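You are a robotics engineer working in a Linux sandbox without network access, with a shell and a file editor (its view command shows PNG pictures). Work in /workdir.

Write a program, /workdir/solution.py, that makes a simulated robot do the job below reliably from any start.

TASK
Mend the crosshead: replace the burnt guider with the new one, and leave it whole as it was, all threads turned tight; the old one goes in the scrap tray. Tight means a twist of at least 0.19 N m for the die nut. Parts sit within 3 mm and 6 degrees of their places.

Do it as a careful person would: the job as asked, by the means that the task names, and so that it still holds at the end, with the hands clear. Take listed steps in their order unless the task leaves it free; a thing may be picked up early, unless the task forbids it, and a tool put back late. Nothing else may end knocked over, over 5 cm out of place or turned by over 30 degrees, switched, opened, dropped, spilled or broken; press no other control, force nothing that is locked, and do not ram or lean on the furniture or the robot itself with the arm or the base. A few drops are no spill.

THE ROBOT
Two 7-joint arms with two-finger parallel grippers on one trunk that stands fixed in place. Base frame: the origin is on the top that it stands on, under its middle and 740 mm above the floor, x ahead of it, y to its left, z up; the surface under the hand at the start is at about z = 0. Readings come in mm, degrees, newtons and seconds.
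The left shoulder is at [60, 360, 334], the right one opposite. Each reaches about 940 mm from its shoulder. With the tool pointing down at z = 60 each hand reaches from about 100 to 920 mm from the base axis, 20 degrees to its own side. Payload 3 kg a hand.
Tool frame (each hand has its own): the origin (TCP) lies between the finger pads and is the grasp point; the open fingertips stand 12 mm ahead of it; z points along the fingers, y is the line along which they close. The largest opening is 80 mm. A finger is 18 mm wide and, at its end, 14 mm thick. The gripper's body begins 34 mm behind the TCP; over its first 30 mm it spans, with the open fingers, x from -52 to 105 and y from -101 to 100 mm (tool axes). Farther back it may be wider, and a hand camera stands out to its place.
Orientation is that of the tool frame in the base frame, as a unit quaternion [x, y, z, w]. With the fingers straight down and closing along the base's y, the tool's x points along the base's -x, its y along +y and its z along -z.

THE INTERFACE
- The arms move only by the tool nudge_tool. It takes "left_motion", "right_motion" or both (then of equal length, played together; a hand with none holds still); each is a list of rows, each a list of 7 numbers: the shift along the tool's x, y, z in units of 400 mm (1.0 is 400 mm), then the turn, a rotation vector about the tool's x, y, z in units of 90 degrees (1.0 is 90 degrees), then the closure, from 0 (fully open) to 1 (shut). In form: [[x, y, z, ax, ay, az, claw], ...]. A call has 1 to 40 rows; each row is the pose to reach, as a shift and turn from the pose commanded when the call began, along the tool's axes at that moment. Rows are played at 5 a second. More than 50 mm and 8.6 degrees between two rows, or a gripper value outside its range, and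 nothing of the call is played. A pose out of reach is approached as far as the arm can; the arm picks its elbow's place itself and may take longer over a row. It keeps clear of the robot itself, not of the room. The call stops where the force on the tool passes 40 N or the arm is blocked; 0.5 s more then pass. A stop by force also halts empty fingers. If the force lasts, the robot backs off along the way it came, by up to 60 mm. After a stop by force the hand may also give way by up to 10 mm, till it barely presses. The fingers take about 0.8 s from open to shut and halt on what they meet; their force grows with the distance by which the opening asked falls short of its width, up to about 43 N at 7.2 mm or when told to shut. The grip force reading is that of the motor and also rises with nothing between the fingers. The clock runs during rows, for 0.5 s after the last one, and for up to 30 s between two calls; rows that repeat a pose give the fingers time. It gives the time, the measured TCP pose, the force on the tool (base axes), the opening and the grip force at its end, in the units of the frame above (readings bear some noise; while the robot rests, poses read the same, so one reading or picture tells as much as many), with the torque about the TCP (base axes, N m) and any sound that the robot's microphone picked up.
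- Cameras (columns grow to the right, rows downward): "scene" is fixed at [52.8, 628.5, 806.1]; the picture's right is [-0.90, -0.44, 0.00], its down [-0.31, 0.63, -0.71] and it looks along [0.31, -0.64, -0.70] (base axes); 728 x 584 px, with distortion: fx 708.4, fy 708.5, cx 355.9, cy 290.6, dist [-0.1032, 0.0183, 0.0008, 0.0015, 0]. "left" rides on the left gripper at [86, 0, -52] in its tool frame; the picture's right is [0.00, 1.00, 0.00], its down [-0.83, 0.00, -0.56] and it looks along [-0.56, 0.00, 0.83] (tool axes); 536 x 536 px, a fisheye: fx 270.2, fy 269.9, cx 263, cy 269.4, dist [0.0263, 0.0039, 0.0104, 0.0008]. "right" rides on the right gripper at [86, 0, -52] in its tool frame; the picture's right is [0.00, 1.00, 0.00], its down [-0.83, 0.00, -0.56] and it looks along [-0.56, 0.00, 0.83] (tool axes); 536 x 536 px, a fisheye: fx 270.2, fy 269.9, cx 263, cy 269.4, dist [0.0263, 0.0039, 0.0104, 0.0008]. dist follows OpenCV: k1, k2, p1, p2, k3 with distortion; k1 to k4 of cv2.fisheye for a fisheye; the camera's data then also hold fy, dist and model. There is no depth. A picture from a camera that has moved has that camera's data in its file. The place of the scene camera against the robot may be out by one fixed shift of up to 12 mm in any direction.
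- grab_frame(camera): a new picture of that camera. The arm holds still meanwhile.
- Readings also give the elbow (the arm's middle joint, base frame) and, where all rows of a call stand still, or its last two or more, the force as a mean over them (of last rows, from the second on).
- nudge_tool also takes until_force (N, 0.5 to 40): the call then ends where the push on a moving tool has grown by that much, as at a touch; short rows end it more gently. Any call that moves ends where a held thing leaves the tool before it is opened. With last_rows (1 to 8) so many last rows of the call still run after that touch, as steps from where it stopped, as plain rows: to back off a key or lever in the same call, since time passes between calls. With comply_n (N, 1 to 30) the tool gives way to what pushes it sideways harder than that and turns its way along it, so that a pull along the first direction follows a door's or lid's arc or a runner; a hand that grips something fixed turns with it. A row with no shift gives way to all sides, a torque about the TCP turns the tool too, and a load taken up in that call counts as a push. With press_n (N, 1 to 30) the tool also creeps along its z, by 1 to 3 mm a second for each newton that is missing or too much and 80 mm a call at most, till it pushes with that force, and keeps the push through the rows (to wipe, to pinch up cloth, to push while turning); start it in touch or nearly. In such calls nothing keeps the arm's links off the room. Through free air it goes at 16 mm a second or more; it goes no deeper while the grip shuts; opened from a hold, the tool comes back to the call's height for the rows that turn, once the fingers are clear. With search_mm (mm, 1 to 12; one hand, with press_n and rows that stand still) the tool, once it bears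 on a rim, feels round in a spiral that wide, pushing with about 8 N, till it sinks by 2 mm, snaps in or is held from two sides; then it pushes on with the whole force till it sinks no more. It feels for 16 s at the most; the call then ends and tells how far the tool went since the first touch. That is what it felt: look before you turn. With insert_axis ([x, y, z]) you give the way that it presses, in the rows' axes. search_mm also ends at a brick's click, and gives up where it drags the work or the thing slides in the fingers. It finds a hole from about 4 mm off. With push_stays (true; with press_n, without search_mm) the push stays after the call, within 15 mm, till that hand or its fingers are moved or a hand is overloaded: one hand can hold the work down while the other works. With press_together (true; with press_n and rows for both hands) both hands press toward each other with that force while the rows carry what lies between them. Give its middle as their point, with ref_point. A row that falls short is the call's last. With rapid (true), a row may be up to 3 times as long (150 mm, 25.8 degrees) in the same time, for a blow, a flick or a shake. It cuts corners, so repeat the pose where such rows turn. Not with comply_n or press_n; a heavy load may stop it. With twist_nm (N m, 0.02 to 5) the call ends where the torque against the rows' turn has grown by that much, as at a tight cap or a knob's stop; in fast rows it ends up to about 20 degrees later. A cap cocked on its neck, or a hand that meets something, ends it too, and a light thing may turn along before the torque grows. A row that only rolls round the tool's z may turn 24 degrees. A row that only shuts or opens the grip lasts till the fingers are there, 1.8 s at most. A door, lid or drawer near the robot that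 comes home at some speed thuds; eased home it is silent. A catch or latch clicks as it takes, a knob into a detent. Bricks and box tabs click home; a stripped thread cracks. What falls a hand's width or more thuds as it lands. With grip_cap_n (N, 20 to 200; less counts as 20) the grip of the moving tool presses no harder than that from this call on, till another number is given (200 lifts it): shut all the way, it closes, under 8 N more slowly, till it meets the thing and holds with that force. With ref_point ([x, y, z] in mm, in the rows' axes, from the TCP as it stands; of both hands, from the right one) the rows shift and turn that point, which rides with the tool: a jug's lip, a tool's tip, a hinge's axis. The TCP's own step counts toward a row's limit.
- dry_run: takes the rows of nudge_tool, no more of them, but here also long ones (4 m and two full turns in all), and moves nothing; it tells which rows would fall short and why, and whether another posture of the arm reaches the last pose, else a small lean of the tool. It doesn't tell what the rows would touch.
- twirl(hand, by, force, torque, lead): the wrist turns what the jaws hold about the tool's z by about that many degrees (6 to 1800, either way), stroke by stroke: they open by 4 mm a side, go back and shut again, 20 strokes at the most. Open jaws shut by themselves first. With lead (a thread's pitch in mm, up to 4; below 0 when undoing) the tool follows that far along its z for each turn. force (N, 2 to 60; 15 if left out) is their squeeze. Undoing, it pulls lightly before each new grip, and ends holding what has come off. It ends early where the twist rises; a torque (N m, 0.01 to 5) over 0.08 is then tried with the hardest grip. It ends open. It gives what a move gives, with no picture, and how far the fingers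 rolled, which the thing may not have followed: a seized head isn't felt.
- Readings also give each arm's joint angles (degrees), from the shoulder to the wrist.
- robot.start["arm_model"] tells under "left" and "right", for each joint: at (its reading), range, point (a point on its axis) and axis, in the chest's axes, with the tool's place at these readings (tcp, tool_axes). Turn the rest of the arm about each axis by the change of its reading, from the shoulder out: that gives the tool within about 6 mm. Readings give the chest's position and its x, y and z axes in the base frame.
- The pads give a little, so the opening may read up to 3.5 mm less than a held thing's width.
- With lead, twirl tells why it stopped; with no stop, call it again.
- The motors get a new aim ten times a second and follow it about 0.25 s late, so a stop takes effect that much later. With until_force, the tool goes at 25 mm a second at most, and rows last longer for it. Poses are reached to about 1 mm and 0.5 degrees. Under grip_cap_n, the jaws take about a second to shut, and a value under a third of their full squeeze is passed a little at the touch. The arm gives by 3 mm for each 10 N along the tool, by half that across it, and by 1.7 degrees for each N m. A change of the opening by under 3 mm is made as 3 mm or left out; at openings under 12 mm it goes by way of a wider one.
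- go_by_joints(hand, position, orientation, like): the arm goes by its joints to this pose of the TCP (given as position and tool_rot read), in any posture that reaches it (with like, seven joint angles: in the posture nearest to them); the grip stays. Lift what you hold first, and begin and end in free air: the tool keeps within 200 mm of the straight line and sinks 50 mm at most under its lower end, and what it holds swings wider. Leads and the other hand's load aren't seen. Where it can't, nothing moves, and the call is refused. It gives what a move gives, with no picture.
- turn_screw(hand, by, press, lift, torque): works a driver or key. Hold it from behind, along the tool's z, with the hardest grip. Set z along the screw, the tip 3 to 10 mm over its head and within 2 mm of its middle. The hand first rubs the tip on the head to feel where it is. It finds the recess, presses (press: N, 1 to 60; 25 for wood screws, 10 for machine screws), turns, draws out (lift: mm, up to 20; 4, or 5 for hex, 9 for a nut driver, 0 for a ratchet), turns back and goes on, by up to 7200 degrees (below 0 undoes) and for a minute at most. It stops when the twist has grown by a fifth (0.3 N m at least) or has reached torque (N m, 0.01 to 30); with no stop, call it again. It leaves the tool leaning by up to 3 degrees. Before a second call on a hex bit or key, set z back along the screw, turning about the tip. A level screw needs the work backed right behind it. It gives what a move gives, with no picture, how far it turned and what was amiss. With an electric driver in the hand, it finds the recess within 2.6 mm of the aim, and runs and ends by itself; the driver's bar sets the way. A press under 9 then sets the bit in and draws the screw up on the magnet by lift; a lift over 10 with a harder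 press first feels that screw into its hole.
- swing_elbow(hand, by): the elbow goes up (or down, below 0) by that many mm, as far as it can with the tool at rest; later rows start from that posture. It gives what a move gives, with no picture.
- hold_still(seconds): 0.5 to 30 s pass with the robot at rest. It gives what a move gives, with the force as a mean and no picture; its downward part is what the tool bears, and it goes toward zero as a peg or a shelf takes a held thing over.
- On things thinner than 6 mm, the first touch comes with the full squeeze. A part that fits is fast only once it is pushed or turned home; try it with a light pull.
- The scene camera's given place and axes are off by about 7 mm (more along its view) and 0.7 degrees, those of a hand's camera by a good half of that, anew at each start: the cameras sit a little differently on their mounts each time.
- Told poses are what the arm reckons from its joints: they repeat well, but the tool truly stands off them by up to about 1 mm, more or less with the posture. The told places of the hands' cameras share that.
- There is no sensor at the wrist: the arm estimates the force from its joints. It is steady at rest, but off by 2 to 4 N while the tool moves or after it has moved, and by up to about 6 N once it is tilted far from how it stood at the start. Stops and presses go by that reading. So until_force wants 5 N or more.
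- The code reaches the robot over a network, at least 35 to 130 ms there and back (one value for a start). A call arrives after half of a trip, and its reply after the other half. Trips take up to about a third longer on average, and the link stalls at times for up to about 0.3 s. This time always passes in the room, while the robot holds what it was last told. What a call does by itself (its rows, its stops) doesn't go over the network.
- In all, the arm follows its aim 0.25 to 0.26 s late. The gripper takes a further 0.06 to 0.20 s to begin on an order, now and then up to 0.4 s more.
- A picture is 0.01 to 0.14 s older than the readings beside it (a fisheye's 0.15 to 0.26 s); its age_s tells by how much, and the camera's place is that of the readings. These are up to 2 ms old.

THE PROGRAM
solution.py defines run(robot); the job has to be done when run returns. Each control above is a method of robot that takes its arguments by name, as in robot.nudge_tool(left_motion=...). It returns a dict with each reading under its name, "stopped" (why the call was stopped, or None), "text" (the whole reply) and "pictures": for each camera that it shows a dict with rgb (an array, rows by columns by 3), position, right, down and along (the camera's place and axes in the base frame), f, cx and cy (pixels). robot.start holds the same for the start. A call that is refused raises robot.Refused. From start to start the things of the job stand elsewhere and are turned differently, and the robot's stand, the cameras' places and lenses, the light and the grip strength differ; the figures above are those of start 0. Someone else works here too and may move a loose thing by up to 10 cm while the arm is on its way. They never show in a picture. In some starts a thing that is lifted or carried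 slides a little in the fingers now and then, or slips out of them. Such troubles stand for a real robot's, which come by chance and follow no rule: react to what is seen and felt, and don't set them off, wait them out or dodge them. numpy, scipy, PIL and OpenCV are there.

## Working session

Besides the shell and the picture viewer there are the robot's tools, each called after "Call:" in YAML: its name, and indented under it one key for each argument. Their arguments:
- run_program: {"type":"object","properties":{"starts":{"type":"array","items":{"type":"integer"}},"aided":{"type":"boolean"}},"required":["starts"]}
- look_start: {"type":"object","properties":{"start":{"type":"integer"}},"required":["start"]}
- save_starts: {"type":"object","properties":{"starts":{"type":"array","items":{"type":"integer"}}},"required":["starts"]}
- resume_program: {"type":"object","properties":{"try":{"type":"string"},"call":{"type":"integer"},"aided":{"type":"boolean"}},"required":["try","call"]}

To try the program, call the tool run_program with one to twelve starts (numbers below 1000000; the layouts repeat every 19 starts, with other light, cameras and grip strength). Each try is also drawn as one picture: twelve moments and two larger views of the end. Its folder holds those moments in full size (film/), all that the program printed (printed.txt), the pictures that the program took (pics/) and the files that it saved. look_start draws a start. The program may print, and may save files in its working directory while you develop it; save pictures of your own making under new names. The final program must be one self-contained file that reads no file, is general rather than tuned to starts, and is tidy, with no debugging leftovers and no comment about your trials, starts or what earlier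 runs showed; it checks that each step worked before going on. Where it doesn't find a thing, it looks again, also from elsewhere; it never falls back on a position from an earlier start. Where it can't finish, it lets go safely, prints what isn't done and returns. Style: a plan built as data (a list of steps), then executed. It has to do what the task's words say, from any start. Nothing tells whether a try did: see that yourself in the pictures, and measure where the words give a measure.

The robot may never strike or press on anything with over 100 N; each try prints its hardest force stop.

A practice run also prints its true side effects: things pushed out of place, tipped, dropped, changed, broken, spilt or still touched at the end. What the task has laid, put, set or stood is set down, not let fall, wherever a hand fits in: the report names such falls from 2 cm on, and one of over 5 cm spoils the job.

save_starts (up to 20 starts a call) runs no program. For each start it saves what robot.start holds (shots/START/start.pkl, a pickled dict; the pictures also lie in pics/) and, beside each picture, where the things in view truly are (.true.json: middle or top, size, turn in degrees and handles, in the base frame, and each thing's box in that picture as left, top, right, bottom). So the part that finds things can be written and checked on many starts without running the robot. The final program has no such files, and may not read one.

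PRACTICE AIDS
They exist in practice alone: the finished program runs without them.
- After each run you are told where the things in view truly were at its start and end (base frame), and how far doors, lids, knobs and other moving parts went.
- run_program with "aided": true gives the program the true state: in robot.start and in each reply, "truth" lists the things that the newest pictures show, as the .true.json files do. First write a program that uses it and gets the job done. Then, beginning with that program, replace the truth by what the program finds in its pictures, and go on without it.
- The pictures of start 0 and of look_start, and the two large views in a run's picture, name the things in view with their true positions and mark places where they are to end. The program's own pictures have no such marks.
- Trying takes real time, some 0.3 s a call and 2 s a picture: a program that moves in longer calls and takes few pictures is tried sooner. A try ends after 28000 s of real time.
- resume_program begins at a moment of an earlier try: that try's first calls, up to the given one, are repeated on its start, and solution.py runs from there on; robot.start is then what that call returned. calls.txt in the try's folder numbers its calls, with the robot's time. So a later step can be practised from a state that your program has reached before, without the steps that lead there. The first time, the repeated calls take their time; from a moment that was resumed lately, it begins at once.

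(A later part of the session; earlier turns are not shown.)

Call:
run_program:
  starts: [380,381,382,383,384,385,386,387,388,389,390,391]

```text
start 380: the program ran to its end; ended at 471 s after 277 calls; force stops 0; side effects: none; picture: runs/038_start380/film.png
truly, at the start (base frame, mm): new guider middle [219.0, 127.0, 25.0], turned 142.0 degrees; crosshead die middle [305.0, 150.0, 130.0], turned -90.0 degrees; pressure ring middle [305.0, 150.0, 139.0], turned -90.0 degrees; die nut middle [305.0, 150.0, 115.0], turned -90.0 degrees; scrap top [362.0, -37.0, 4.0], turned 131.0 degrees; leaflet middle [614.0, 115.0, 133.0], turned -91.0 degrees
truly, at the end (base frame, mm): new guider middle [305.0, 150.0, 99.0], turned -112.0 degrees; crosshead die middle [306.0, 149.0, 130.0], turned -89.0 degrees; pressure ring middle [306.0, 149.0, 139.0], turned -90.0 degrees; die nut middle [305.0, 150.0, 115.0], turned -104.0 degrees; burnt guider middle [362.0, -37.0, 29.0], turned -120.0 degrees; scrap top [362.0, -37.0, 4.0], turned 131.0 degrees; scrap tray middle [362.0, -37.0, 18.0], turned 131.0 degrees; leaflet middle [614.0, 115.0, 133.0], turned -91.0 degrees
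The crosshead is mended.

start 381: the program ran to its end; ended at 624 s after 367 calls; force stops 0; side effects: none; picture: runs/038_start381/film.png
truly, at the start (base frame, mm): new guider middle [302.0, 85.0, 9.0], turned -82.0 degrees; crosshead die middle [205.0, 150.0, 130.0], turned -90.0 degrees; pressure ring middle [205.0, 150.0, 139.0], turned -90.0 degrees; die nut middle [205.0, 150.0, 115.0], turned -90.0 degrees; scrap top [284.0, -112.0, 4.0], turned -93.0 degrees; leaflet middle [459.0, 51.0, 133.0], turned -88.0 degrees
truly, at the end (base frame, mm): new guider middle [205.0, 150.0, 99.0], turned 42.0 degrees; crosshead die middle [205.0, 150.0, 130.0], turned -91.0 degrees; pressure ring middle [205.0, 150.0, 139.0], turned -89.0 degrees; die nut middle [205.0, 150.0, 115.0], turned -95.0 degrees; burnt guider middle [286.0, -113.0, 29.0], turned -60.0 degrees; scrap top [284.0, -112.0, 4.0], turned -93.0 degrees; leaflet middle [459.0, 51.0, 133.0], turned -88.0 degrees; scrap tray middle [284.0, -112.0, 18.0], turned -93.0 degrees
Trying again: the fingers have not closed on the part.
Trying again: the new guider is not where it was.
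Trying again: the new guider cannot be brought to its seat as it is held.
Trying again: the new guider cannot be brought to its seat as it is held.
The crosshead is mended.

start 382: the program ran to its end; ended at 483 s after 282 calls; force stops 0; side effects: none; picture: runs/038_start382/film.png
truly, at the start (base frame, mm): new guider middle [260.0, 37.0, 25.0], turned -115.0 degrees; crosshead die middle [255.0, 150.0, 130.0], turned -90.0 degrees; pressure ring middle [255.0, 150.0, 139.0], turned -90.0 degrees; die nut middle [255.0, 150.0, 115.0], turned -90.0 degrees; scrap top [328.0, -117.0, 4.0], turned -88.0 degrees; leaflet middle [535.0, 230.0, 133.0], turned -97.0 degrees; scrap tray middle [328.0, -117.0, 18.0], turned -88.0 degrees
truly, at the end (base frame, mm): new guider middle [255.0, 150.0, 99.0], turned -99.0 degrees; crosshead die middle [256.0, 149.0, 130.0], turned -90.0 degrees; pressure ring middle [256.0, 149.0, 139.0], turned 165.0 degrees; die nut middle [255.0, 150.0, 115.0], turned 13.0 degrees; burnt guider middle [328.0, -118.0, 29.0], turned -105.0 degrees; scrap top [328.0, -117.0, 4.0], turned -88.0 degrees; leaflet middle [535.0, 230.0, 133.0], turned -97.0 degrees; scrap tray middle [328.0, -117.0, 18.0], turned -88.0 degrees
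The crosshead is mended.

start 383: the program ran to its end; ended at 470 s after 310 calls; force stops 0; side effects: none; picture: runs/038_start383/film.png
truly, at the start (base frame, mm): new guider middle [155.0, -39.0, 25.0], turned 104.0 degrees; die nut middle [255.0, 50.0, 115.0], turned -90.0 degrees; scrap top [311.0, -203.0, 4.0], turned 82.0 degrees; leaflet middle [552.0, 125.0, 133.0], turned -83.0 degrees; scrap tray middle [311.0, -203.0, 18.0], turned 82.0 degrees
truly, at the end (base frame, mm): crosshead die middle [256.0, 49.0, 130.0], turned -89.0 degrees; pressure ring middle [256.0, 49.0, 139.0], turned -90.0 degrees; die nut middle [255.0, 50.0, 115.0], turned -105.0 degrees; burnt guider middle [312.0, -204.0, 29.0], turned -121.0 degrees; scrap top [311.0, -203.0, 4.0], turned 82.0 degrees; leaflet middle [552.0, 125.0, 133.0], turned -83.0 degrees; scrap tray middle [311.0, -203.0, 18.0], turned 82.0 degrees
The crosshead is mended.

start 384: the program ran to its end; ended at 495 s after 295 calls; force stops 1, the hardest at 40 N; side effects: none; picture: runs/038_start384/film.png
truly, at the start (base frame, mm): new guider middle [329.0, -267.0, 25.0], turned -64.0 degrees; crosshead die middle [305.0, 0.0, 130.0], turned -90.0 degrees; pressure ring middle [305.0, 0.0, 139.0], turned -90.0 degrees; die nut middle [305.0, 0.0, 115.0], turned -90.0 degrees; scrap top [369.0, -164.0, 4.0], turned -172.0 degrees; leaflet middle [584.0, -3.0, 133.0], turned -86.0 degrees; scrap tray middle [369.0, -164.0, 18.0], turned -172.0 degrees
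truly, at the end (base frame, mm): new guider middle [305.0, 0.0, 99.0], turned -19.0 degrees; crosshead die middle [305.0, -1.0, 130.0], turned -89.0 degrees; pressure ring middle [305.0, -1.0, 139.0], turned -89.0 degrees; die nut middle [305.0, 0.0, 115.0], turned -95.0 degrees; burnt guider middle [368.0, -165.0, 29.0], turned -119.0 degrees; scrap top [369.0, -164.0, 4.0], turned -172.0 degrees; scrap tray middle [369.0, -164.0, 18.0], turned -172.0 degrees; leaflet middle [584.0, -3.0, 133.0], turned -86.0 degrees
The crosshead is mended.

start 385: the program ran to its end; ended at 469 s after 276 calls; force stops 0; side effects: none; picture: runs/038_start385/film.png
truly, at the start (base frame, mm): new guider middle [301.0, 36.0, 25.0], turned -127.0 degrees; crosshead die middle [305.0, 150.0, 130.0], turned -90.0 degrees; pressure ring middle [305.0, 150.0, 139.0], turned -90.0 degrees; die nut middle [305.0, 150.0, 115.0], turned -90.0 degrees; scrap top [364.0, -88.0, 4.0], turned -112.0 degrees; leaflet middle [509.0, 241.0, 133.0], turned -81.0 degrees; scrap tray middle [364.0, -88.0, 18.0], turned -112.0 degrees
truly, at the end (base frame, mm): new guider middle [305.0, 150.0, 99.0], turned -127.0 degrees; crosshead die middle [305.0, 149.0, 130.0], turned -89.0 degrees; pressure ring middle [305.0, 149.0, 139.0], turned -90.0 degrees; die nut middle [305.0, 150.0, 115.0], turned -104.0 degrees; burnt guider middle [365.0, -89.0, 29.0], turned -75.0 degrees; scrap top [364.0, -88.0, 4.0], turned -112.0 degrees; leaflet middle [509.0, 241.0, 133.0], turned -81.0 degrees; scrap tray middle [364.0, -88.0, 18.0], turned -112.0 degrees
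The crosshead is mended.

start 386: the program ran to its end; ended at 490 s after 276 calls; force stops 0; side effects: none; picture: runs/038_start386/film.png
truly, at the start (base frame, mm): new guider middle [270.0, -140.0, 25.0], turned 21.0 degrees; crosshead die middle [255.0, 100.0, 130.0], turned -90.0 degrees; pressure ring middle [255.0, 100.0, 139.0], turned -90.0 degrees; die nut middle [255.0, 100.0, 115.0], turned -90.0 degrees; scrap top [358.0, -43.0, 4.0], turned -158.0 degrees; leaflet middle [591.0, 107.0, 133.0], turned -87.0 degrees; scrap tray middle [358.0, -43.0, 18.0], turned -158.0 degrees
truly, at the end (base frame, mm): new guider middle [255.0, 100.0, 99.0], turned -25.0 degrees; crosshead die middle [255.0, 99.0, 130.0], turned -89.0 degrees; pressure ring middle [255.0, 99.0, 139.0], turned -75.0 degrees; die nut middle [255.0, 100.0, 115.0], turned -108.0 degrees; burnt guider middle [356.0, -44.0, 29.0], turned -105.0 degrees; scrap top [358.0, -43.0, 4.0], turned -158.0 degrees; scrap tray middle [358.0, -43.0, 18.0], turned -158.0 degrees; leaflet middle [591.0, 107.0, 133.0], turned -87.0 degrees
The crosshead is mended.

start 387: the program ran to its end; ended at 500 s after 289 calls; force stops 0; side effects: none; picture: runs/038_start387/film.png
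truly, at the start (base frame, mm): new guider middle [193.0, 61.0, 25.0], turned 117.0 degrees; crosshead die middle [205.0, 150.0, 130.0], turned -90.0 degrees; pressure ring middle [205.0, 150.0, 139.0], turned -90.0 degrees; die nut middle [205.0, 150.0, 115.0], turned -90.0 degrees; scrap top [300.0, -116.0, 4.0], turned -59.0 degrees; leaflet middle [415.0, 261.0, 133.0], turned -73.0 degrees
truly, at the end (base frame, mm): new guider middle [205.0, 150.0, 99.0], turned 132.0 degrees; crosshead die middle [205.0, 149.0, 130.0], turned -88.0 degrees; pressure ring middle [206.0, 149.0, 139.0], turned -90.0 degrees; die nut middle [205.0, 150.0, 115.0], turned -101.0 degrees; burnt guider middle [301.0, -116.0, 29.0], turned -150.0 degrees; scrap top [300.0, -116.0, 4.0], turned -59.0 degrees; leaflet middle [415.0, 261.0, 133.0], turned -73.0 degrees; scrap tray middle [300.0, -116.0, 18.0], turned -59.0 degrees
The crosshead is mended.

start 388: the program ran to its end; ended at 599 s after 331 calls; force stops 3, the hardest at 40 N; side effects: none; picture: runs/038_start388/film.png
truly, at the start (base frame, mm): new guider middle [358.0, -66.0, 25.0], turned -134.0 degrees; crosshead die middle [305.0, 50.0, 130.0], turned -90.0 degrees; pressure ring middle [305.0, 50.0, 139.0], turned -90.0 degrees; die nut middle [305.0, 50.0, 115.0], turned -90.0 degrees; scrap top [349.0, -205.0, 4.0], turned -89.0 degrees; leaflet middle [620.0, 38.0, 133.0], turned -78.0 degrees; scrap tray middle [349.0, -205.0, 18.0], turned -89.0 degrees
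truly, at the end (base frame, mm): new guider middle [305.0, 50.0, 99.0], turned -112.0 degrees; crosshead die middle [305.0, 49.0, 130.0], turned -86.0 degrees; pressure ring middle [305.0, 49.0, 139.0], turned -91.0 degrees; die nut middle [305.0, 50.0, 115.0], turned 135.0 degrees; burnt guider middle [349.0, -206.0, 29.0], turned -164.0 degrees; scrap top [349.0, -205.0, 4.0], turned -89.0 degrees; leaflet middle [620.0, 38.0, 133.0], turned -78.0 degrees; scrap tray middle [349.0, -205.0, 18.0], turned -89.0 degrees
Trying again: the die nut has slipped from the fingers.
The crosshead is mended.

start 389: the program ran to its end; ended at 486 s after 281 calls; force stops 1, the hardest at 40 N; side effects: none; picture: runs/038_start389/film.png
truly, at the start (base frame, mm): new guider middle [343.0, 72.0, 25.0], turned -161.0 degrees; crosshead die middle [255.0, 200.0, 130.0], turned -90.0 degrees; pressure ring middle [255.0, 200.0, 139.0], turned -90.0 degrees; die nut middle [255.0, 200.0, 115.0], turned -90.0 degrees; scrap top [89.0, 122.0, 4.0], turned 12.0 degrees; leaflet middle [545.0, 186.0, 133.0], turned -107.0 degrees
truly, at the end (base frame, mm): new guider middle [255.0, 200.0, 99.0], turned -160.0 degrees; crosshead die middle [256.0, 199.0, 130.0], turned -90.0 degrees; pressure ring middle [256.0, 199.0, 139.0], turned -89.0 degrees; die nut middle [255.0, 200.0, 115.0], turned -93.0 degrees; burnt guider middle [90.0, 121.0, 29.0], turned -120.0 degrees; scrap top [89.0, 122.0, 4.0], turned 12.0 degrees; scrap tray middle [89.0, 122.0, 18.0], turned 12.0 degrees; leaflet middle [545.0, 186.0, 133.0], turned -107.0 degrees
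The crosshead is mended.

start 390: the program ran to its end; ended at 461 s after 279 calls; force stops 0; side effects: none; picture: runs/038_start390/film.png
truly, at the start (base frame, mm): new guider middle [454.0, 121.0, 25.0], turned 0.0 degrees; crosshead die middle [305.0, 150.0, 130.0], turned -90.0 degrees; pressure ring middle [305.0, 150.0, 139.0], turned -90.0 degrees; die nut middle [305.0, 150.0, 115.0], turned -90.0 degrees; scrap top [415.0, -111.0, 4.0], turned 102.0 degrees; leaflet middle [626.0, 34.0, 133.0], turned -95.0 degrees; scrap tray middle [415.0, -111.0, 18.0], turned 102.0 degrees
truly, at the end (base frame, mm): new guider middle [305.0, 150.0, 99.0], turned -17.0 degrees; crosshead die middle [305.0, 149.0, 130.0], turned -88.0 degrees; pressure ring middle [305.0, 149.0, 139.0], turned -74.0 degrees; die nut middle [305.0, 150.0, 115.0], turned -103.0 degrees; burnt guider middle [416.0, -113.0, 29.0], turned -149.0 degrees; scrap top [415.0, -111.0, 4.0], turned 102.0 degrees; leaflet middle [626.0, 34.0, 133.0], turned -95.0 degrees; scrap tray middle [415.0, -111.0, 18.0], turned 102.0 degrees
The crosshead is mended.

start 391: the program ran to its end; ended at 474 s after 281 calls; force stops 1, the hardest at 40 N; side effects: none; picture: runs/038_start391/film.png
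truly, at the start (base frame, mm): new guider middle [359.0, -12.0, 9.0], turned 1.0 degrees; crosshead die middle [305.0, 100.0, 130.0], turned -90.0 degrees; pressure ring middle [305.0, 100.0, 139.0], turned -90.0 degrees; die nut middle [305.0, 100.0, 115.0], turned -90.0 degrees; scrap top [172.0, -68.0, 4.0], turned -86.0 degrees; leaflet middle [629.0, 15.0, 133.0], turned -94.0 degrees
truly, at the end (base frame, mm): new guider middle [305.0, 100.0, 99.0], turned 41.0 degrees; crosshead die middle [305.0, 99.0, 130.0], turned -89.0 degrees; pressure ring middle [305.0, 99.0, 139.0], turned -90.0 degrees; die nut middle [305.0, 100.0, 115.0], turned -101.0 degrees; burnt guider middle [173.0, -69.0, 29.0], turned -45.0 degrees; scrap top [172.0, -68.0, 4.0], turned -86.0 degrees; scrap tray middle [172.0, -68.0, 18.0], turned -86.0 degrees; leaflet middle [629.0, 15.0, 133.0], turned -94.0 degrees
The crosshead is mended.
```

```bash
cd /workdir; tail -12 runs/038_start380/calls.txt | cut -c1-260; ls runs/038_start380; grep -n "limit\|40 N" runs/038_start3{84,88,89,91}/calls.txt | cut -c1-260
```

```text
266 460.2 s nudge_tool
267 461.2 s nudge_tool
268 462.3 s nudge_tool
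269 463.3 s nudge_tool
270 464.3 s nudge_tool
271 465.5 s nudge_tool
272 465.6 s dry_run
273 467.0 s nudge_tool
274 467.1 s grab_frame
275 468.5 s nudge_tool
276 469.5 s nudge_tool
277 471.1 s nudge_tool
calls.txt
film
film.png
pics
printed.txt
solution.py
```

View /workdir/runs/038_start381/film.png

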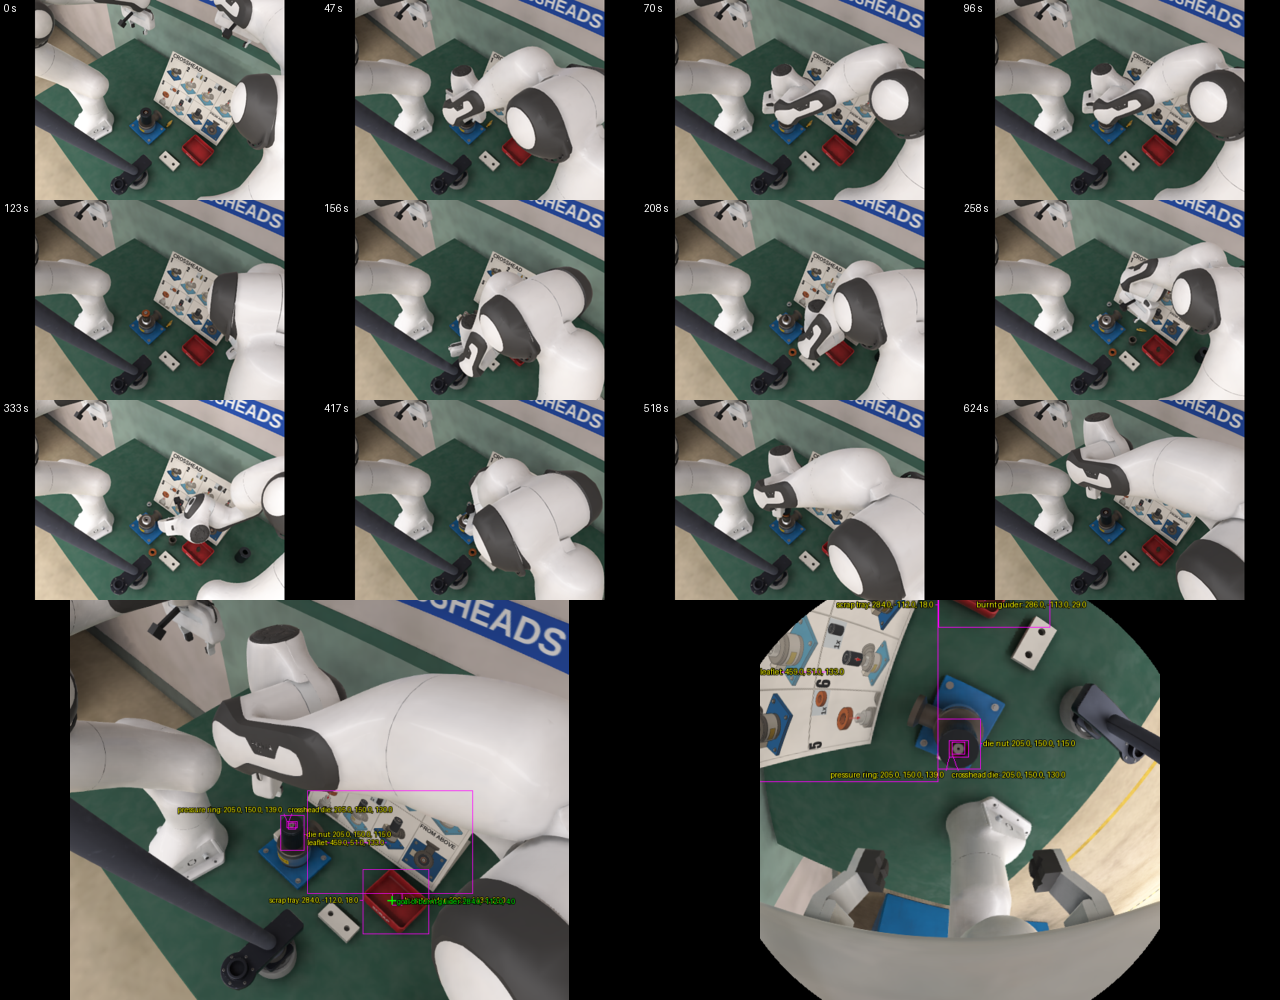

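```bash
cd /workdir && cmp solution.py dev/final_a.py && echo same && wc -l solution.py && ls runs | tail -5
```

```text
same
1628 solution.py
038_start387
038_start388
038_start389
038_start390
038_start391
```

Call:
run_program:
  starts: [392,393,394,395,396,397,398,400,419,438]

```text
start 392: the program ran to its end; ended at 498 s after 290 calls; force stops 0; side effects: none; picture: runs/039_start392/film.png
truly, at the start (base frame, mm): new guider middle [185.0, 153.0, 25.0], turned 48.0 degrees; crosshead die middle [255.0, 200.0, 130.0], turned -90.0 degrees; pressure ring middle [255.0, 200.0, 139.0], turned -90.0 degrees; die nut middle [255.0, 200.0, 115.0], turned -90.0 degrees; scrap top [330.0, -11.0, 4.0], turned -66.0 degrees; leaflet middle [579.0, 155.0, 133.0], turned -100.0 degrees; scrap tray middle [330.0, -11.0, 18.0], turned -66.0 degrees
truly, at the end (base frame, mm): new guider middle [255.0, 200.0, 99.0], turned 108.0 degrees; crosshead die middle [256.0, 199.0, 130.0], turned -89.0 degrees; pressure ring middle [256.0, 199.0, 139.0], turned -89.0 degrees; die nut middle [255.0, 200.0, 115.0], turned -94.0 degrees; burnt guider middle [330.0, -12.0, 29.0], turned -151.0 degrees; scrap top [330.0, -11.0, 4.0], turned -66.0 degrees; scrap tray middle [330.0, -11.0, 18.0], turned -66.0 degrees; leaflet middle [579.0, 155.0, 133.0], turned -100.0 degrees
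The crosshead is mended.

start 393: the program ran to its end; ended at 557 s after 325 calls; force stops 0; side effects: none; picture: runs/039_start393/film.png
truly, at the start (base frame, mm): new guider middle [151.0, -37.0, 25.0], turned 126.0 degrees; crosshead die middle [255.0, 50.0, 130.0], turned -90.0 degrees; pressure ring middle [255.0, 50.0, 139.0], turned -90.0 degrees; die nut middle [255.0, 50.0, 115.0], turned -90.0 degrees; scrap top [321.0, -98.0, 4.0], turned -173.0 degrees; leaflet middle [579.0, 65.0, 133.0], turned -94.0 degrees; scrap tray middle [321.0, -98.0, 18.0], turned -173.0 degrees
truly, at the end (base frame, mm): new guider middle [255.0, 50.0, 99.0], turned 50.0 degrees; crosshead die middle [255.0, 50.0, 130.0], turned -85.0 degrees; pressure ring middle [255.0, 51.0, 139.0], turned -90.0 degrees; die nut middle [255.0, 50.0, 115.0], turned -101.0 degrees; burnt guider middle [321.0, -97.0, 29.0], turned -105.0 degrees; scrap top [321.0, -98.0, 4.0], turned -173.0 degrees; scrap tray middle [321.0, -98.0, 18.0], turned -173.0 degrees; leaflet middle [579.0, 65.0, 133.0], turned -94.0 degrees
Trying again: the crosshead die has slipped from the fingers.
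Trying again: the crosshead die has slipped from the fingers.
The crosshead is mended.

start 394: the program ran to its end; ended at 494 s after 283 calls; force stops 0; side effects: none; picture: runs/039_start394/film.png
truly, at the start (base frame, mm): new guider middle [427.0, 66.0, 25.0], turned -155.0 degrees; crosshead die middle [305.0, 150.0, 130.0], turned -90.0 degrees; pressure ring middle [305.0, 150.0, 139.0], turned -90.0 degrees; die nut middle [305.0, 150.0, 115.0], turned -90.0 degrees; scrap top [364.0, -118.0, 4.0], turned -60.0 degrees; leaflet middle [605.0, 119.0, 133.0], turned -82.0 degrees
truly, at the end (base frame, mm): new guider middle [305.0, 150.0, 99.0], turned -140.0 degrees; crosshead die middle [305.0, 149.0, 130.0], turned -135.0 degrees; pressure ring middle [305.0, 149.0, 139.0], turned -89.0 degrees; die nut middle [305.0, 150.0, 115.0], turned -101.0 degrees; burnt guider middle [363.0, -119.0, 29.0], turned -134.0 degrees; scrap top [364.0, -118.0, 4.0], turned -60.0 degrees; leaflet middle [605.0, 119.0, 133.0], turned -82.0 degrees; scrap tray middle [364.0, -118.0, 18.0], turned -60.0 degrees
The crosshead is mended.

start 395: the program ran to its end; ended at 432 s after 231 calls; force stops 0; side effects: none; picture: runs/039_start395/film.png
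truly, at the start (base frame, mm): new guider middle [146.0, -116.0, 25.0], turned -142.0 degrees; crosshead die middle [255.0, 0.0, 130.0], turned -90.0 degrees; pressure ring middle [255.0, 0.0, 139.0], turned -90.0 degrees; die nut middle [255.0, 0.0, 115.0], turned -90.0 degrees; scrap top [322.0, -249.0, 4.0], turned -89.0 degrees; leaflet middle [560.0, -79.0, 133.0], turned -100.0 degrees
truly, at the end (base frame, mm): new guider middle [146.0, -116.0, 25.0], turned -142.0 degrees; die carrier middle [130.0, 65.0, 18.0], turned 150.0 degrees; crosshead die middle [370.0, -116.0, 17.0], turned -89.0 degrees; pressure ring middle [386.0, 92.0, 6.0], turned -90.0 degrees; die nut middle [281.0, 154.0, 36.0], turned -71.0 degrees; burnt guider middle [401.0, 4.0, 25.0], turned -149.0 degrees; scrap top [322.0, -249.0, 4.0], turned -89.0 degrees; leaflet middle [560.0, -79.0, 133.0], turned -100.0 degrees; scrap tray middle [322.0, -249.0, 18.0], turned -89.0 degrees
Trying again: the arm falls short of its aim.
Trying again: the arm falls short of its aim.
Trying again: the arm falls short of its aim.
Trying again: the arm falls short of its aim.
Trying again: the arm falls short of its aim.
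Trying again: the arm falls short of its aim.
Trying again: the arm falls short of its aim.
Trying again: the arm falls short of its aim.
Trying again: the arm falls short of its aim.
Trying again: the arm falls short of its aim.
Trying again: the arm falls short of its aim.
Trying again: the arm falls short of its aim.
Stopped: the arm falls short of its aim. Not done: put the burnt guider in the scrap tray; fit the new guider; fit the die carrier; fit the die; fit the pressure ring; put on the die nut; tighten the die nut; withdraw.

start 396: the program ran to its end; ended at 477 s after 307 calls; force stops 0; side effects: none; picture: runs/039_start396/film.png
truly, at the start (base frame, mm): new guider middle [99.0, -186.0, 25.0], turned 130.0 degrees; crosshead die middle [255.0, 50.0, 130.0], turned -90.0 degrees; pressure ring middle [255.0, 50.0, 139.0], turned -90.0 degrees; die nut middle [255.0, 50.0, 115.0], turned -90.0 degrees; scrap top [287.0, -119.0, 4.0], turned 108.0 degrees; leaflet middle [516.0, 141.0, 133.0], turned -98.0 degrees
truly, at the end (base frame, mm): crosshead die middle [255.0, 49.0, 130.0], turned -89.0 degrees; pressure ring middle [255.0, 50.0, 139.0], turned -90.0 degrees; die nut middle [255.0, 50.0, 115.0], turned -88.0 degrees; burnt guider middle [289.0, -119.0, 29.0], turned -150.0 degrees; scrap top [287.0, -119.0, 4.0], turned 108.0 degrees; scrap tray middle [287.0, -119.0, 18.0], turned 108.0 degrees; leaflet middle [516.0, 141.0, 133.0], turned -98.0 degrees
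The crosshead is mended.

start 397: the program ran to its end; ended at 467 s after 275 calls; force stops 0; side effects: none; picture: runs/039_start397/film.png
truly, at the start (base frame, mm): new guider middle [201.0, 114.0, 25.0], turned -10.0 degrees; crosshead die middle [255.0, 200.0, 130.0], turned -90.0 degrees; pressure ring middle [255.0, 200.0, 139.0], turned -90.0 degrees; die nut middle [255.0, 200.0, 115.0], turned -90.0 degrees; scrap top [307.0, 7.0, 4.0], turned -3.0 degrees; leaflet middle [568.0, 259.0, 133.0], turned -94.0 degrees
truly, at the end (base frame, mm): new guider middle [255.0, 200.0, 99.0], turned 5.0 degrees; crosshead die middle [256.0, 199.0, 130.0], turned -90.0 degrees; pressure ring middle [256.0, 199.0, 139.0], turned -90.0 degrees; die nut middle [255.0, 200.0, 115.0], turned -96.0 degrees; burnt guider middle [308.0, 6.0, 29.0], turned -106.0 degrees; scrap top [307.0, 7.0, 4.0], turned -3.0 degrees; scrap tray middle [307.0, 7.0, 18.0], turned -3.0 degrees; leaflet middle [568.0, 259.0, 133.0], turned -94.0 degrees
The crosshead is mended.

start 398: the program ran to its end; ended at 456 s after 279 calls; force stops 0; side effects: none; picture: runs/039_start398/film.png
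truly, at the start (base frame, mm): new guider middle [174.0, -41.0, 25.0], turned 30.0 degrees; crosshead die middle [305.0, 100.0, 130.0], turned -90.0 degrees; pressure ring middle [305.0, 100.0, 139.0], turned -90.0 degrees; die nut middle [305.0, 100.0, 115.0], turned -90.0 degrees; scrap top [397.0, -158.0, 4.0], turned -102.0 degrees; leaflet middle [494.0, 157.0, 133.0], turned -83.0 degrees
truly, at the end (base frame, mm): new guider middle [305.0, 100.0, 99.0], turned 15.0 degrees; crosshead die middle [305.0, 100.0, 130.0], turned -72.0 degrees; pressure ring middle [305.0, 99.0, 139.0], turned -90.0 degrees; die nut middle [305.0, 100.0, 115.0], turned -101.0 degrees; burnt guider middle [398.0, -160.0, 29.0], turned -120.0 degrees; scrap top [397.0, -158.0, 4.0], turned -102.0 degrees; leaflet middle [494.0, 157.0, 133.0], turned -83.0 degrees; scrap tray middle [397.0, -158.0, 18.0], turned -102.0 degrees
The crosshead is mended.

start 400: the program ran to its end; ended at 500 s after 299 calls; force stops 0; side effects: none; picture: runs/039_start400/film.png
truly, at the start (base frame, mm): new guider middle [302.0, 85.0, 9.0], turned -82.0 degrees; crosshead die middle [205.0, 150.0, 130.0], turned -90.0 degrees; pressure ring middle [205.0, 150.0, 139.0], turned -90.0 degrees; die nut middle [205.0, 150.0, 115.0], turned -90.0 degrees; scrap top [284.0, -112.0, 4.0], turned -93.0 degrees; leaflet middle [459.0, 51.0, 133.0], turned -88.0 degrees
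truly, at the end (base frame, mm): new guider middle [205.0, 150.0, 99.0], turned 127.0 degrees; crosshead die middle [206.0, 150.0, 130.0], turned -88.0 degrees; pressure ring middle [206.0, 150.0, 139.0], turned -88.0 degrees; die nut middle [205.0, 150.0, 115.0], turned -91.0 degrees; burnt guider middle [286.0, -113.0, 29.0], turned -122.0 degrees; scrap top [284.0, -112.0, 4.0], turned -93.0 degrees; leaflet middle [459.0, 51.0, 133.0], turned -88.0 degrees; scrap tray middle [284.0, -112.0, 18.0], turned -93.0 degrees
Trying again: the pressure ring has slipped from the fingers.
Trying again: the pressure ring has slipped from the fingers.
The crosshead is mended.

start 419: the program ran to its end; ended at 525 s after 296 calls; force stops 0; side effects: none; picture: runs/039_start419/film.png
truly, at the start (base frame, mm): new guider middle [302.0, 85.0, 9.0], turned -82.0 degrees; crosshead die middle [205.0, 150.0, 130.0], turned -90.0 degrees; pressure ring middle [205.0, 150.0, 139.0], turned -90.0 degrees; die nut middle [205.0, 150.0, 115.0], turned -90.0 degrees; scrap top [284.0, -112.0, 4.0], turned -93.0 degrees; leaflet middle [459.0, 51.0, 133.0], turned -88.0 degrees
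truly, at the end (base frame, mm): new guider middle [205.0, 150.0, 99.0], turned 129.0 degrees; crosshead die middle [204.0, 149.0, 130.0], turned -70.0 degrees; pressure ring middle [204.0, 149.0, 139.0], turned -88.0 degrees; die nut middle [205.0, 150.0, 115.0], turned -98.0 degrees; burnt guider middle [285.0, -114.0, 29.0], turned -61.0 degrees; scrap top [284.0, -112.0, 4.0], turned -93.0 degrees; leaflet middle [459.0, 51.0, 133.0], turned -88.0 degrees; scrap tray middle [284.0, -112.0, 18.0], turned -93.0 degrees
The crosshead is mended.

start 438: the program ran to its end; ended at 488 s after 279 calls; force stops 0; side effects: none; picture: runs/039_start438/film.png
truly, at the start (base frame, mm): new guider middle [302.0, 85.0, 9.0], turned -82.0 degrees; crosshead die middle [205.0, 150.0, 130.0], turned -90.0 degrees; pressure ring middle [205.0, 150.0, 139.0], turned -90.0 degrees; die nut middle [205.0, 150.0, 115.0], turned -90.0 degrees; scrap top [284.0, -112.0, 4.0], turned -93.0 degrees; leaflet middle [459.0, 51.0, 133.0], turned -88.0 degrees
truly, at the end (base frame, mm): new guider middle [205.0, 150.0, 99.0], turned 129.0 degrees; crosshead die middle [206.0, 149.0, 130.0], turned -90.0 degrees; pressure ring middle [206.0, 149.0, 139.0], turned -90.0 degrees; die nut middle [205.0, 150.0, 115.0], turned -97.0 degrees; burnt guider middle [284.0, -113.0, 29.0], turned -61.0 degrees; scrap top [284.0, -112.0, 4.0], turned -93.0 degrees; leaflet middle [459.0, 51.0, 133.0], turned -88.0 degrees; scrap tray middle [284.0, -112.0, 18.0], turned -93.0 degrees
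The crosshead is mended.
```

View /workdir/runs/039_start395/film.png

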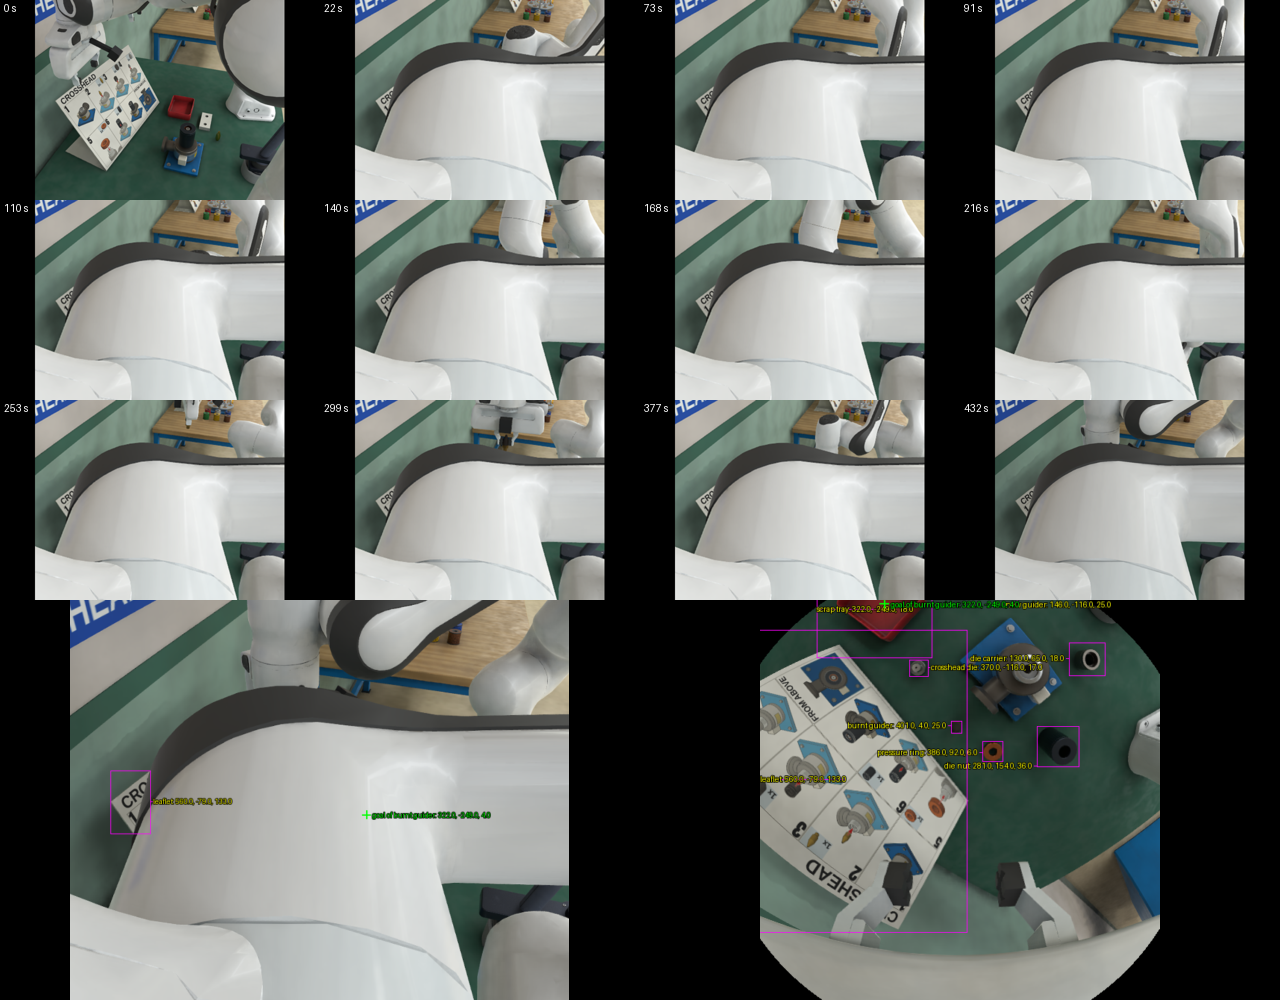

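```bash
cd /workdir && ls runs/039_start395 runs/039_start395/film; tail -75 runs/039_start395/calls.txt | cut -c1-200; wc -l src/*.py
```

```text
runs/039_start395:
calls.txt
film
film.png
pics
printed.txt
solution.py

runs/039_start395/film:
00_0s.png
01_22s.png
02_73s.png
03_91s.png
04_110s.png
05_140s.png
06_168s.png
07_216s.png
08_253s.png
09_299s.png
10_377s.png
11_432s.png
157 299.4 s dry_run
158 299.5 s dry_run
159 303.8 s nudge_tool
160 303.9 s grab_frame
161 305.5 s nudge_tool
162 308.9 s nudge_tool
163 311.5 s nudge_tool
164 313.8 s go_by_joints
165 314.0 s dry_run
166 314.2 s dry_run
167 318.4 s nudge_tool
168 318.6 s grab_frame
169 320.2 s nudge_tool
170 323.5 s nudge_tool
171 326.1 s nudge_tool
172 328.5 s go_by_joints
173 328.6 s dry_run
174 328.8 s dry_run
175 333.1 s nudge_tool
176 333.2 s grab_frame
177 334.8 s nudge_tool
178 338.2 s nudge_tool
179 340.9 s nudge_tool
180 343.2 s go_by_joints
181 343.4 s dry_run
182 343.5 s dry_run
183 347.7 s nudge_tool
184 347.9 s grab_frame
185 349.5 s nudge_tool
186 352.8 s nudge_tool
187 355.4 s nudge_tool
188 357.8 s go_by_joints
189 357.9 s dry_run
190 358.1 s dry_run
191 362.3 s nudge_tool
192 362.5 s grab_frame
193 364.0 s nudge_tool
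194 367.4 s nudge_tool
195 370.1 s nudge_tool
196 372.4 s go_by_joints
197 372.6 s dry_run
198 372.7 s dry_run
199 377.0 s nudge_tool
200 377.2 s grab_frame
201 378.6 s nudge_tool
202 381.9 s nudge_tool
203 384.6 s nudge_tool
204 387.0 s go_by_joints
205 387.1 s dry_run
206 387.3 s dry_run
207 391.7 s nudge_tool
208 391.8 s grab_frame
209 393.5 s nudge_tool
210 396.9 s nudge_tool
211 399.5 s nudge_tool
212 401.8 s go_by_joints
213 402.0 s dry_run
214 402.2 s dry_run
215 406.4 s nudge_tool
216 406.6 s grab_frame
217 408.1 s nudge_tool
218 411.5 s nudge_tool
219 411.7 s dry_run
220 411.9 s dry_run
221 416.2 s nudge_tool
222 416.3 s grab_frame
223 417.7 s nudge_tool
224 420.8 s nudge_tool
225 423.1 s nudge_tool
226 424.5 s nudge_tool
227 425.8 s nudge_tool
228 427.2 s nudge_tool
229 428.3 s nudge_tool
230 429.3 s nudge_tool
231 431.5 s nudge_tool
  235 src/a_shapes.py
  192 src/b_vision.py
  303 src/c_bench.py
  202 src/d_hand.py
  696 src/e_job.py
 1628 total
```

```bash
cd /workdir && cat src/d_hand.py
```

```text
# ------------------------------------------------------------------------------------------------ hand

FLIP = np.diag([-1.0, 1.0, -1.0])
WIDE_OPEN = 80.0
SAG = 20                # how far a load may slide down in the fingers unnoticed
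HUB = (300.0, -80.0)    # a point in front of the robot where the right hand can turn freely
EASY_JOINTS = [50, -35, 0, 139, 0, 76, -45]
HOUSING = np.vstack([*(grid((-half, 0, half), np.linspace(-102, 102, 15), [z])
                       for z, half in ((34, 20), (60, 25), (85, 29), (110, 32))),
                     grid((30, 52), (-19, 0, 19), (43, 62, 80)),
                     grid((-113, -95, -76), (-22, 0, 22), (44, 62, 80)), grid([-53], (-10, 10), [75]),
                     grid((-20, 20), [-95], (130, 155)), *(circle(60, z, 12)[0] for z in (110, 155, 200, 250))])
WRIST = np.vstack([grid((40, 138), (-130, -70, 0, 55), (155, 200, 245)) @ turn('z', swing) for swing in (-30, 0, 30)])


def fingers(opening):
    """Points on the fingers, in the hand's frame."""
    points = grid((-9, 0, 9), (0, 0.5, 1), (-12, -4, 4, 12, 20, 34))
    points[:, 1] = opening / 2 + points[:, 1] * np.interp(points[:, 2], (0, 20), (15, 27))
    return np.vstack([points, points * [1, -1, 1]])


def between(start, end, step, turn_step=8.0):
    """Evenly spaced poses after start, up to end."""
    yaw, pitch = end.yaw - start.yaw, end.pitch - start.pitch
    count = int(max(np.linalg.norm(end.at - start.at) / step, np.hypot(yaw, pitch) / turn_step)) + 1
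    return [Pose(start.at + share * (end.at - start.at), start.yaw + share * yaw, start.pitch + share * pitch)
            for share in np.arange(1, count + 1) / count]


def at_height(pose, z):
    return pose.shifted(UP * (z - pose.at[2]))


class Hand:
    """One arm with its gripper and its camera."""

    def __init__(self, robot, side):
        self.robot, self.side, self.reading = robot, side, robot.start
        self.shoulder = np.array([60.0, 360.0 if side == 'left' else -360.0])
        self.opening = WIDE_OPEN
        self.mount = np.zeros(6)
        self.part = self.held = None        # what the fingers hold, and its pose in the hand's frame
        self.gripped = 0.0                  # how wide it was when they closed on it
        self.cracked = False

    def sensed(self, name):
        return np.array(self.reading[f'{self.side}_{name}'])

    def bearing(self, at):
        return np.degrees(np.arctan2(*(at[:2] - self.shoulder)[::-1]))

    def easy_yaw(self, at):
        """The heading that leaves the wrist in the middle of its range there."""
        return self.bearing(at) + 45

    @property
    def tool_axes(self):
        return Rotation.from_quat(self.sensed('tool_rot')).as_matrix()

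    @property
    def pose(self):
        """The measured pose; its yaw counts on beyond a half turn, as the wrist does."""
        at, axes = self.sensed('position'), self.tool_axes @ FLIP
        yaw, pitch = np.degrees(np.arctan2([-axes[0, 1], -axes[2, 0]], [axes[1, 1], axes[2, 2]]))
        wrist = self.bearing(at) - self.sensed('joint angles')[6]
        return Pose(at, wrist + (yaw - wrist + 180) % 360 - 180, pitch)

    def wrist(self, pose):
        """Points on the wrist for this pose. It juts out toward the elbow, wherever that has swung, and to the left."""
        x, y, _ = pose.to_own([*self.shoulder, 640.0])
        return pose.to_base(WRIST @ turn('z', np.degrees(np.arctan2(y, x))).T)

    def cargo(self, pose):
        """Points on what the hand holds, for this pose."""
        return pose.carrying(self.held).to_base(self.part.shape.hull) if self.part else np.zeros((0, 3))

    def body(self, pose):
        """Points on the whole hand and on what it holds, for this pose."""
        opening = max(self.opening, self.sensed('grip_width'))
        return np.vstack([pose.to_base(HOUSING), pose.to_base(fingers(opening)), self.cargo(pose)])

    def holding(self, place, yaw):
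        """The hand's pose, with this heading, that gives the held part this middle and this pitch."""
        pose = Pose(np.zeros(3), yaw, place.pitch - self.held.pitch)
        return pose.shifted(place.at - pose.to_base(self.part.middle(self.held)))

    def load(self):
        """The room that the held part takes."""
        return [Solid.of(self.part, self.pose.carrying(self.held))] if self.part else []

    def row(self, shift=(0, 0, 0), twist=(0, 0, 0)):
        return [float(value) for value in (*np.divide(shift, 400), *np.divide(twist, 90), 1 - self.opening / WIDE_OPEN)]

    def rows(self, poses):
        at, axes = self.sensed('position'), self.tool_axes
        rows, last = [], np.zeros(3)
        for pose in poses:
            twist = Rotation.from_matrix(axes.T @ pose.axes @ FLIP).as_rotvec(degrees=True)
            if np.linalg.norm(twist - last) > 180:
                twist *= 1 - 360 / np.linalg.norm(twist)
            rows.append(self.row((pose.at - at) @ axes, twist))
            last = twist
        return rows

    def order(self, control, **arguments):
        """Have the robot move, and tell why it stopped, if it did."""
        try:
            self.reading = control(**arguments)
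        except self.robot.Refused as refusal:
            raise Trouble(f'a move was refused: {refusal}') from refusal
        self.cracked |= 'crack' in self.reading['text']
        stopped = self.reading['stopped']
        if self.part and ('left the tool' in (stopped or '') or self.sensed('grip_width') < self.gripped - 6):
            raise Dropped(f'the {self.part.name} has slipped from the fingers')
        return stopped

    def play(self, rows, **options):
        return self.order(self.robot.nudge_tool, **{f'{self.side}_motion': rows}, **options)

    def move(self, *waypoints, step=40, **options):
        """Go along straight lines. With until_force, tell whether a touch ended the move."""
        poses = []
        for start, end in zip([self.pose, *waypoints], waypoints):
            if end is waypoints[-1] or len(between(start, end, 1, 1)) > 1:
                poses += between(start, end, step) + [end]
        for first in range(0, len(poses), 40):
            stretch = poses[first:first + 40]
            stopped = self.play(self.rows(stretch), **options)
            if stopped and 'until_force' in options:
                return True
            if stopped:
                raise Trouble(f'the arm was stopped: {stopped}')
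            if 'out of reach' in self.reading['text'] and np.linalg.norm(self.pose.at - stretch[-1].at) > 3:
                raise Unreachable('the arm falls short of its aim')
        return False

    def align(self, pose):
        """Go to a pose nearby and make sure that the arm has reached it."""
        for _ in range(3):
            self.move(pose, step=20)
            if np.linalg.norm(self.pose.at - pose.at) < 1.2:
                return
        if np.linalg.norm(self.pose.at - pose.at) > 2.5:
            raise Unreachable('the arm falls short of its aim')

    def feel_down(self, pose):
        """Go down to just below a pose, ever more slowly, and stop at a touch; tell how far above the pose that is."""
        for height, step in ((SAG + 4, 25), (3, 3), (-3, 1)):
            aim = pose.shifted(UP * height)
            if self.pose.at[2] > aim.at[2] + 1 and self.move(aim, step=step, until_force=7):
                break
        return self.pose.at[2] - pose.at[2]

    def roll(self, by, rise=0.0, turn_step=22, **options):
        """Turn about the tool's own axis, anticlockwise as seen from above, and rise along it."""
        count = int(np.ceil(abs(by) / turn_step))
        return self.play([self.row(-UP * rise * share, -UP * by * share) for share in np.arange(1, count + 1) / count],
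                         **options)

    @property
    def contorted(self):
        return abs(self.sensed('joint angles')[2]) > 55

    def unwind(self):
        """Rise high over everything and bring the arm back into an easy posture."""
        self.play(self.rows(between(self.pose, at_height(self.pose, 420), 40)))
        goal = Pose(np.array([*HUB, 420.0]), self.easy_yaw(np.array(HUB)))
        self.order(self.robot.go_by_joints, hand=self.side, position=list(goal.at), like=EASY_JOINTS,
                   orientation=list(Rotation.from_matrix(goal.axes @ FLIP).as_quat()))

    def open_to(self, opening, **options):
        if opening:
            self.part = self.held = None
        self.opening = min(opening, WIDE_OPEN)
        self.play([self.row()], **options)
        for _ in range(3):
            before = self.sensed('grip_width')
            if abs(before - self.opening) < 2 or (not opening and self.sensed('finger_force') > 12):
                break
            self.play([self.row()])

    def shut_on(self, width, **options):
        self.open_to(0, **options)
        self.gripped = self.sensed('grip_width')
        if abs(self.gripped - width + 0.5) > 3.5:
            raise Trouble('the fingers have not closed on the part')

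    def can_reach(self, *waypoints):
        poses = []
        for start, end in zip([self.pose, *waypoints], waypoints):
            poses += between(start, end, 1000, 60)
        try:
            return 'fall short' not in self.robot.dry_run(**{f'{self.side}_motion': self.rows(poses)})['text']
        except self.robot.Refused:
            return False

    def look(self):
        picture = self.robot.grab_frame(camera=self.side)['pictures'][self.side]
        return View(picture, self.pose, float(self.sensed('grip_width')), self.mount)
```

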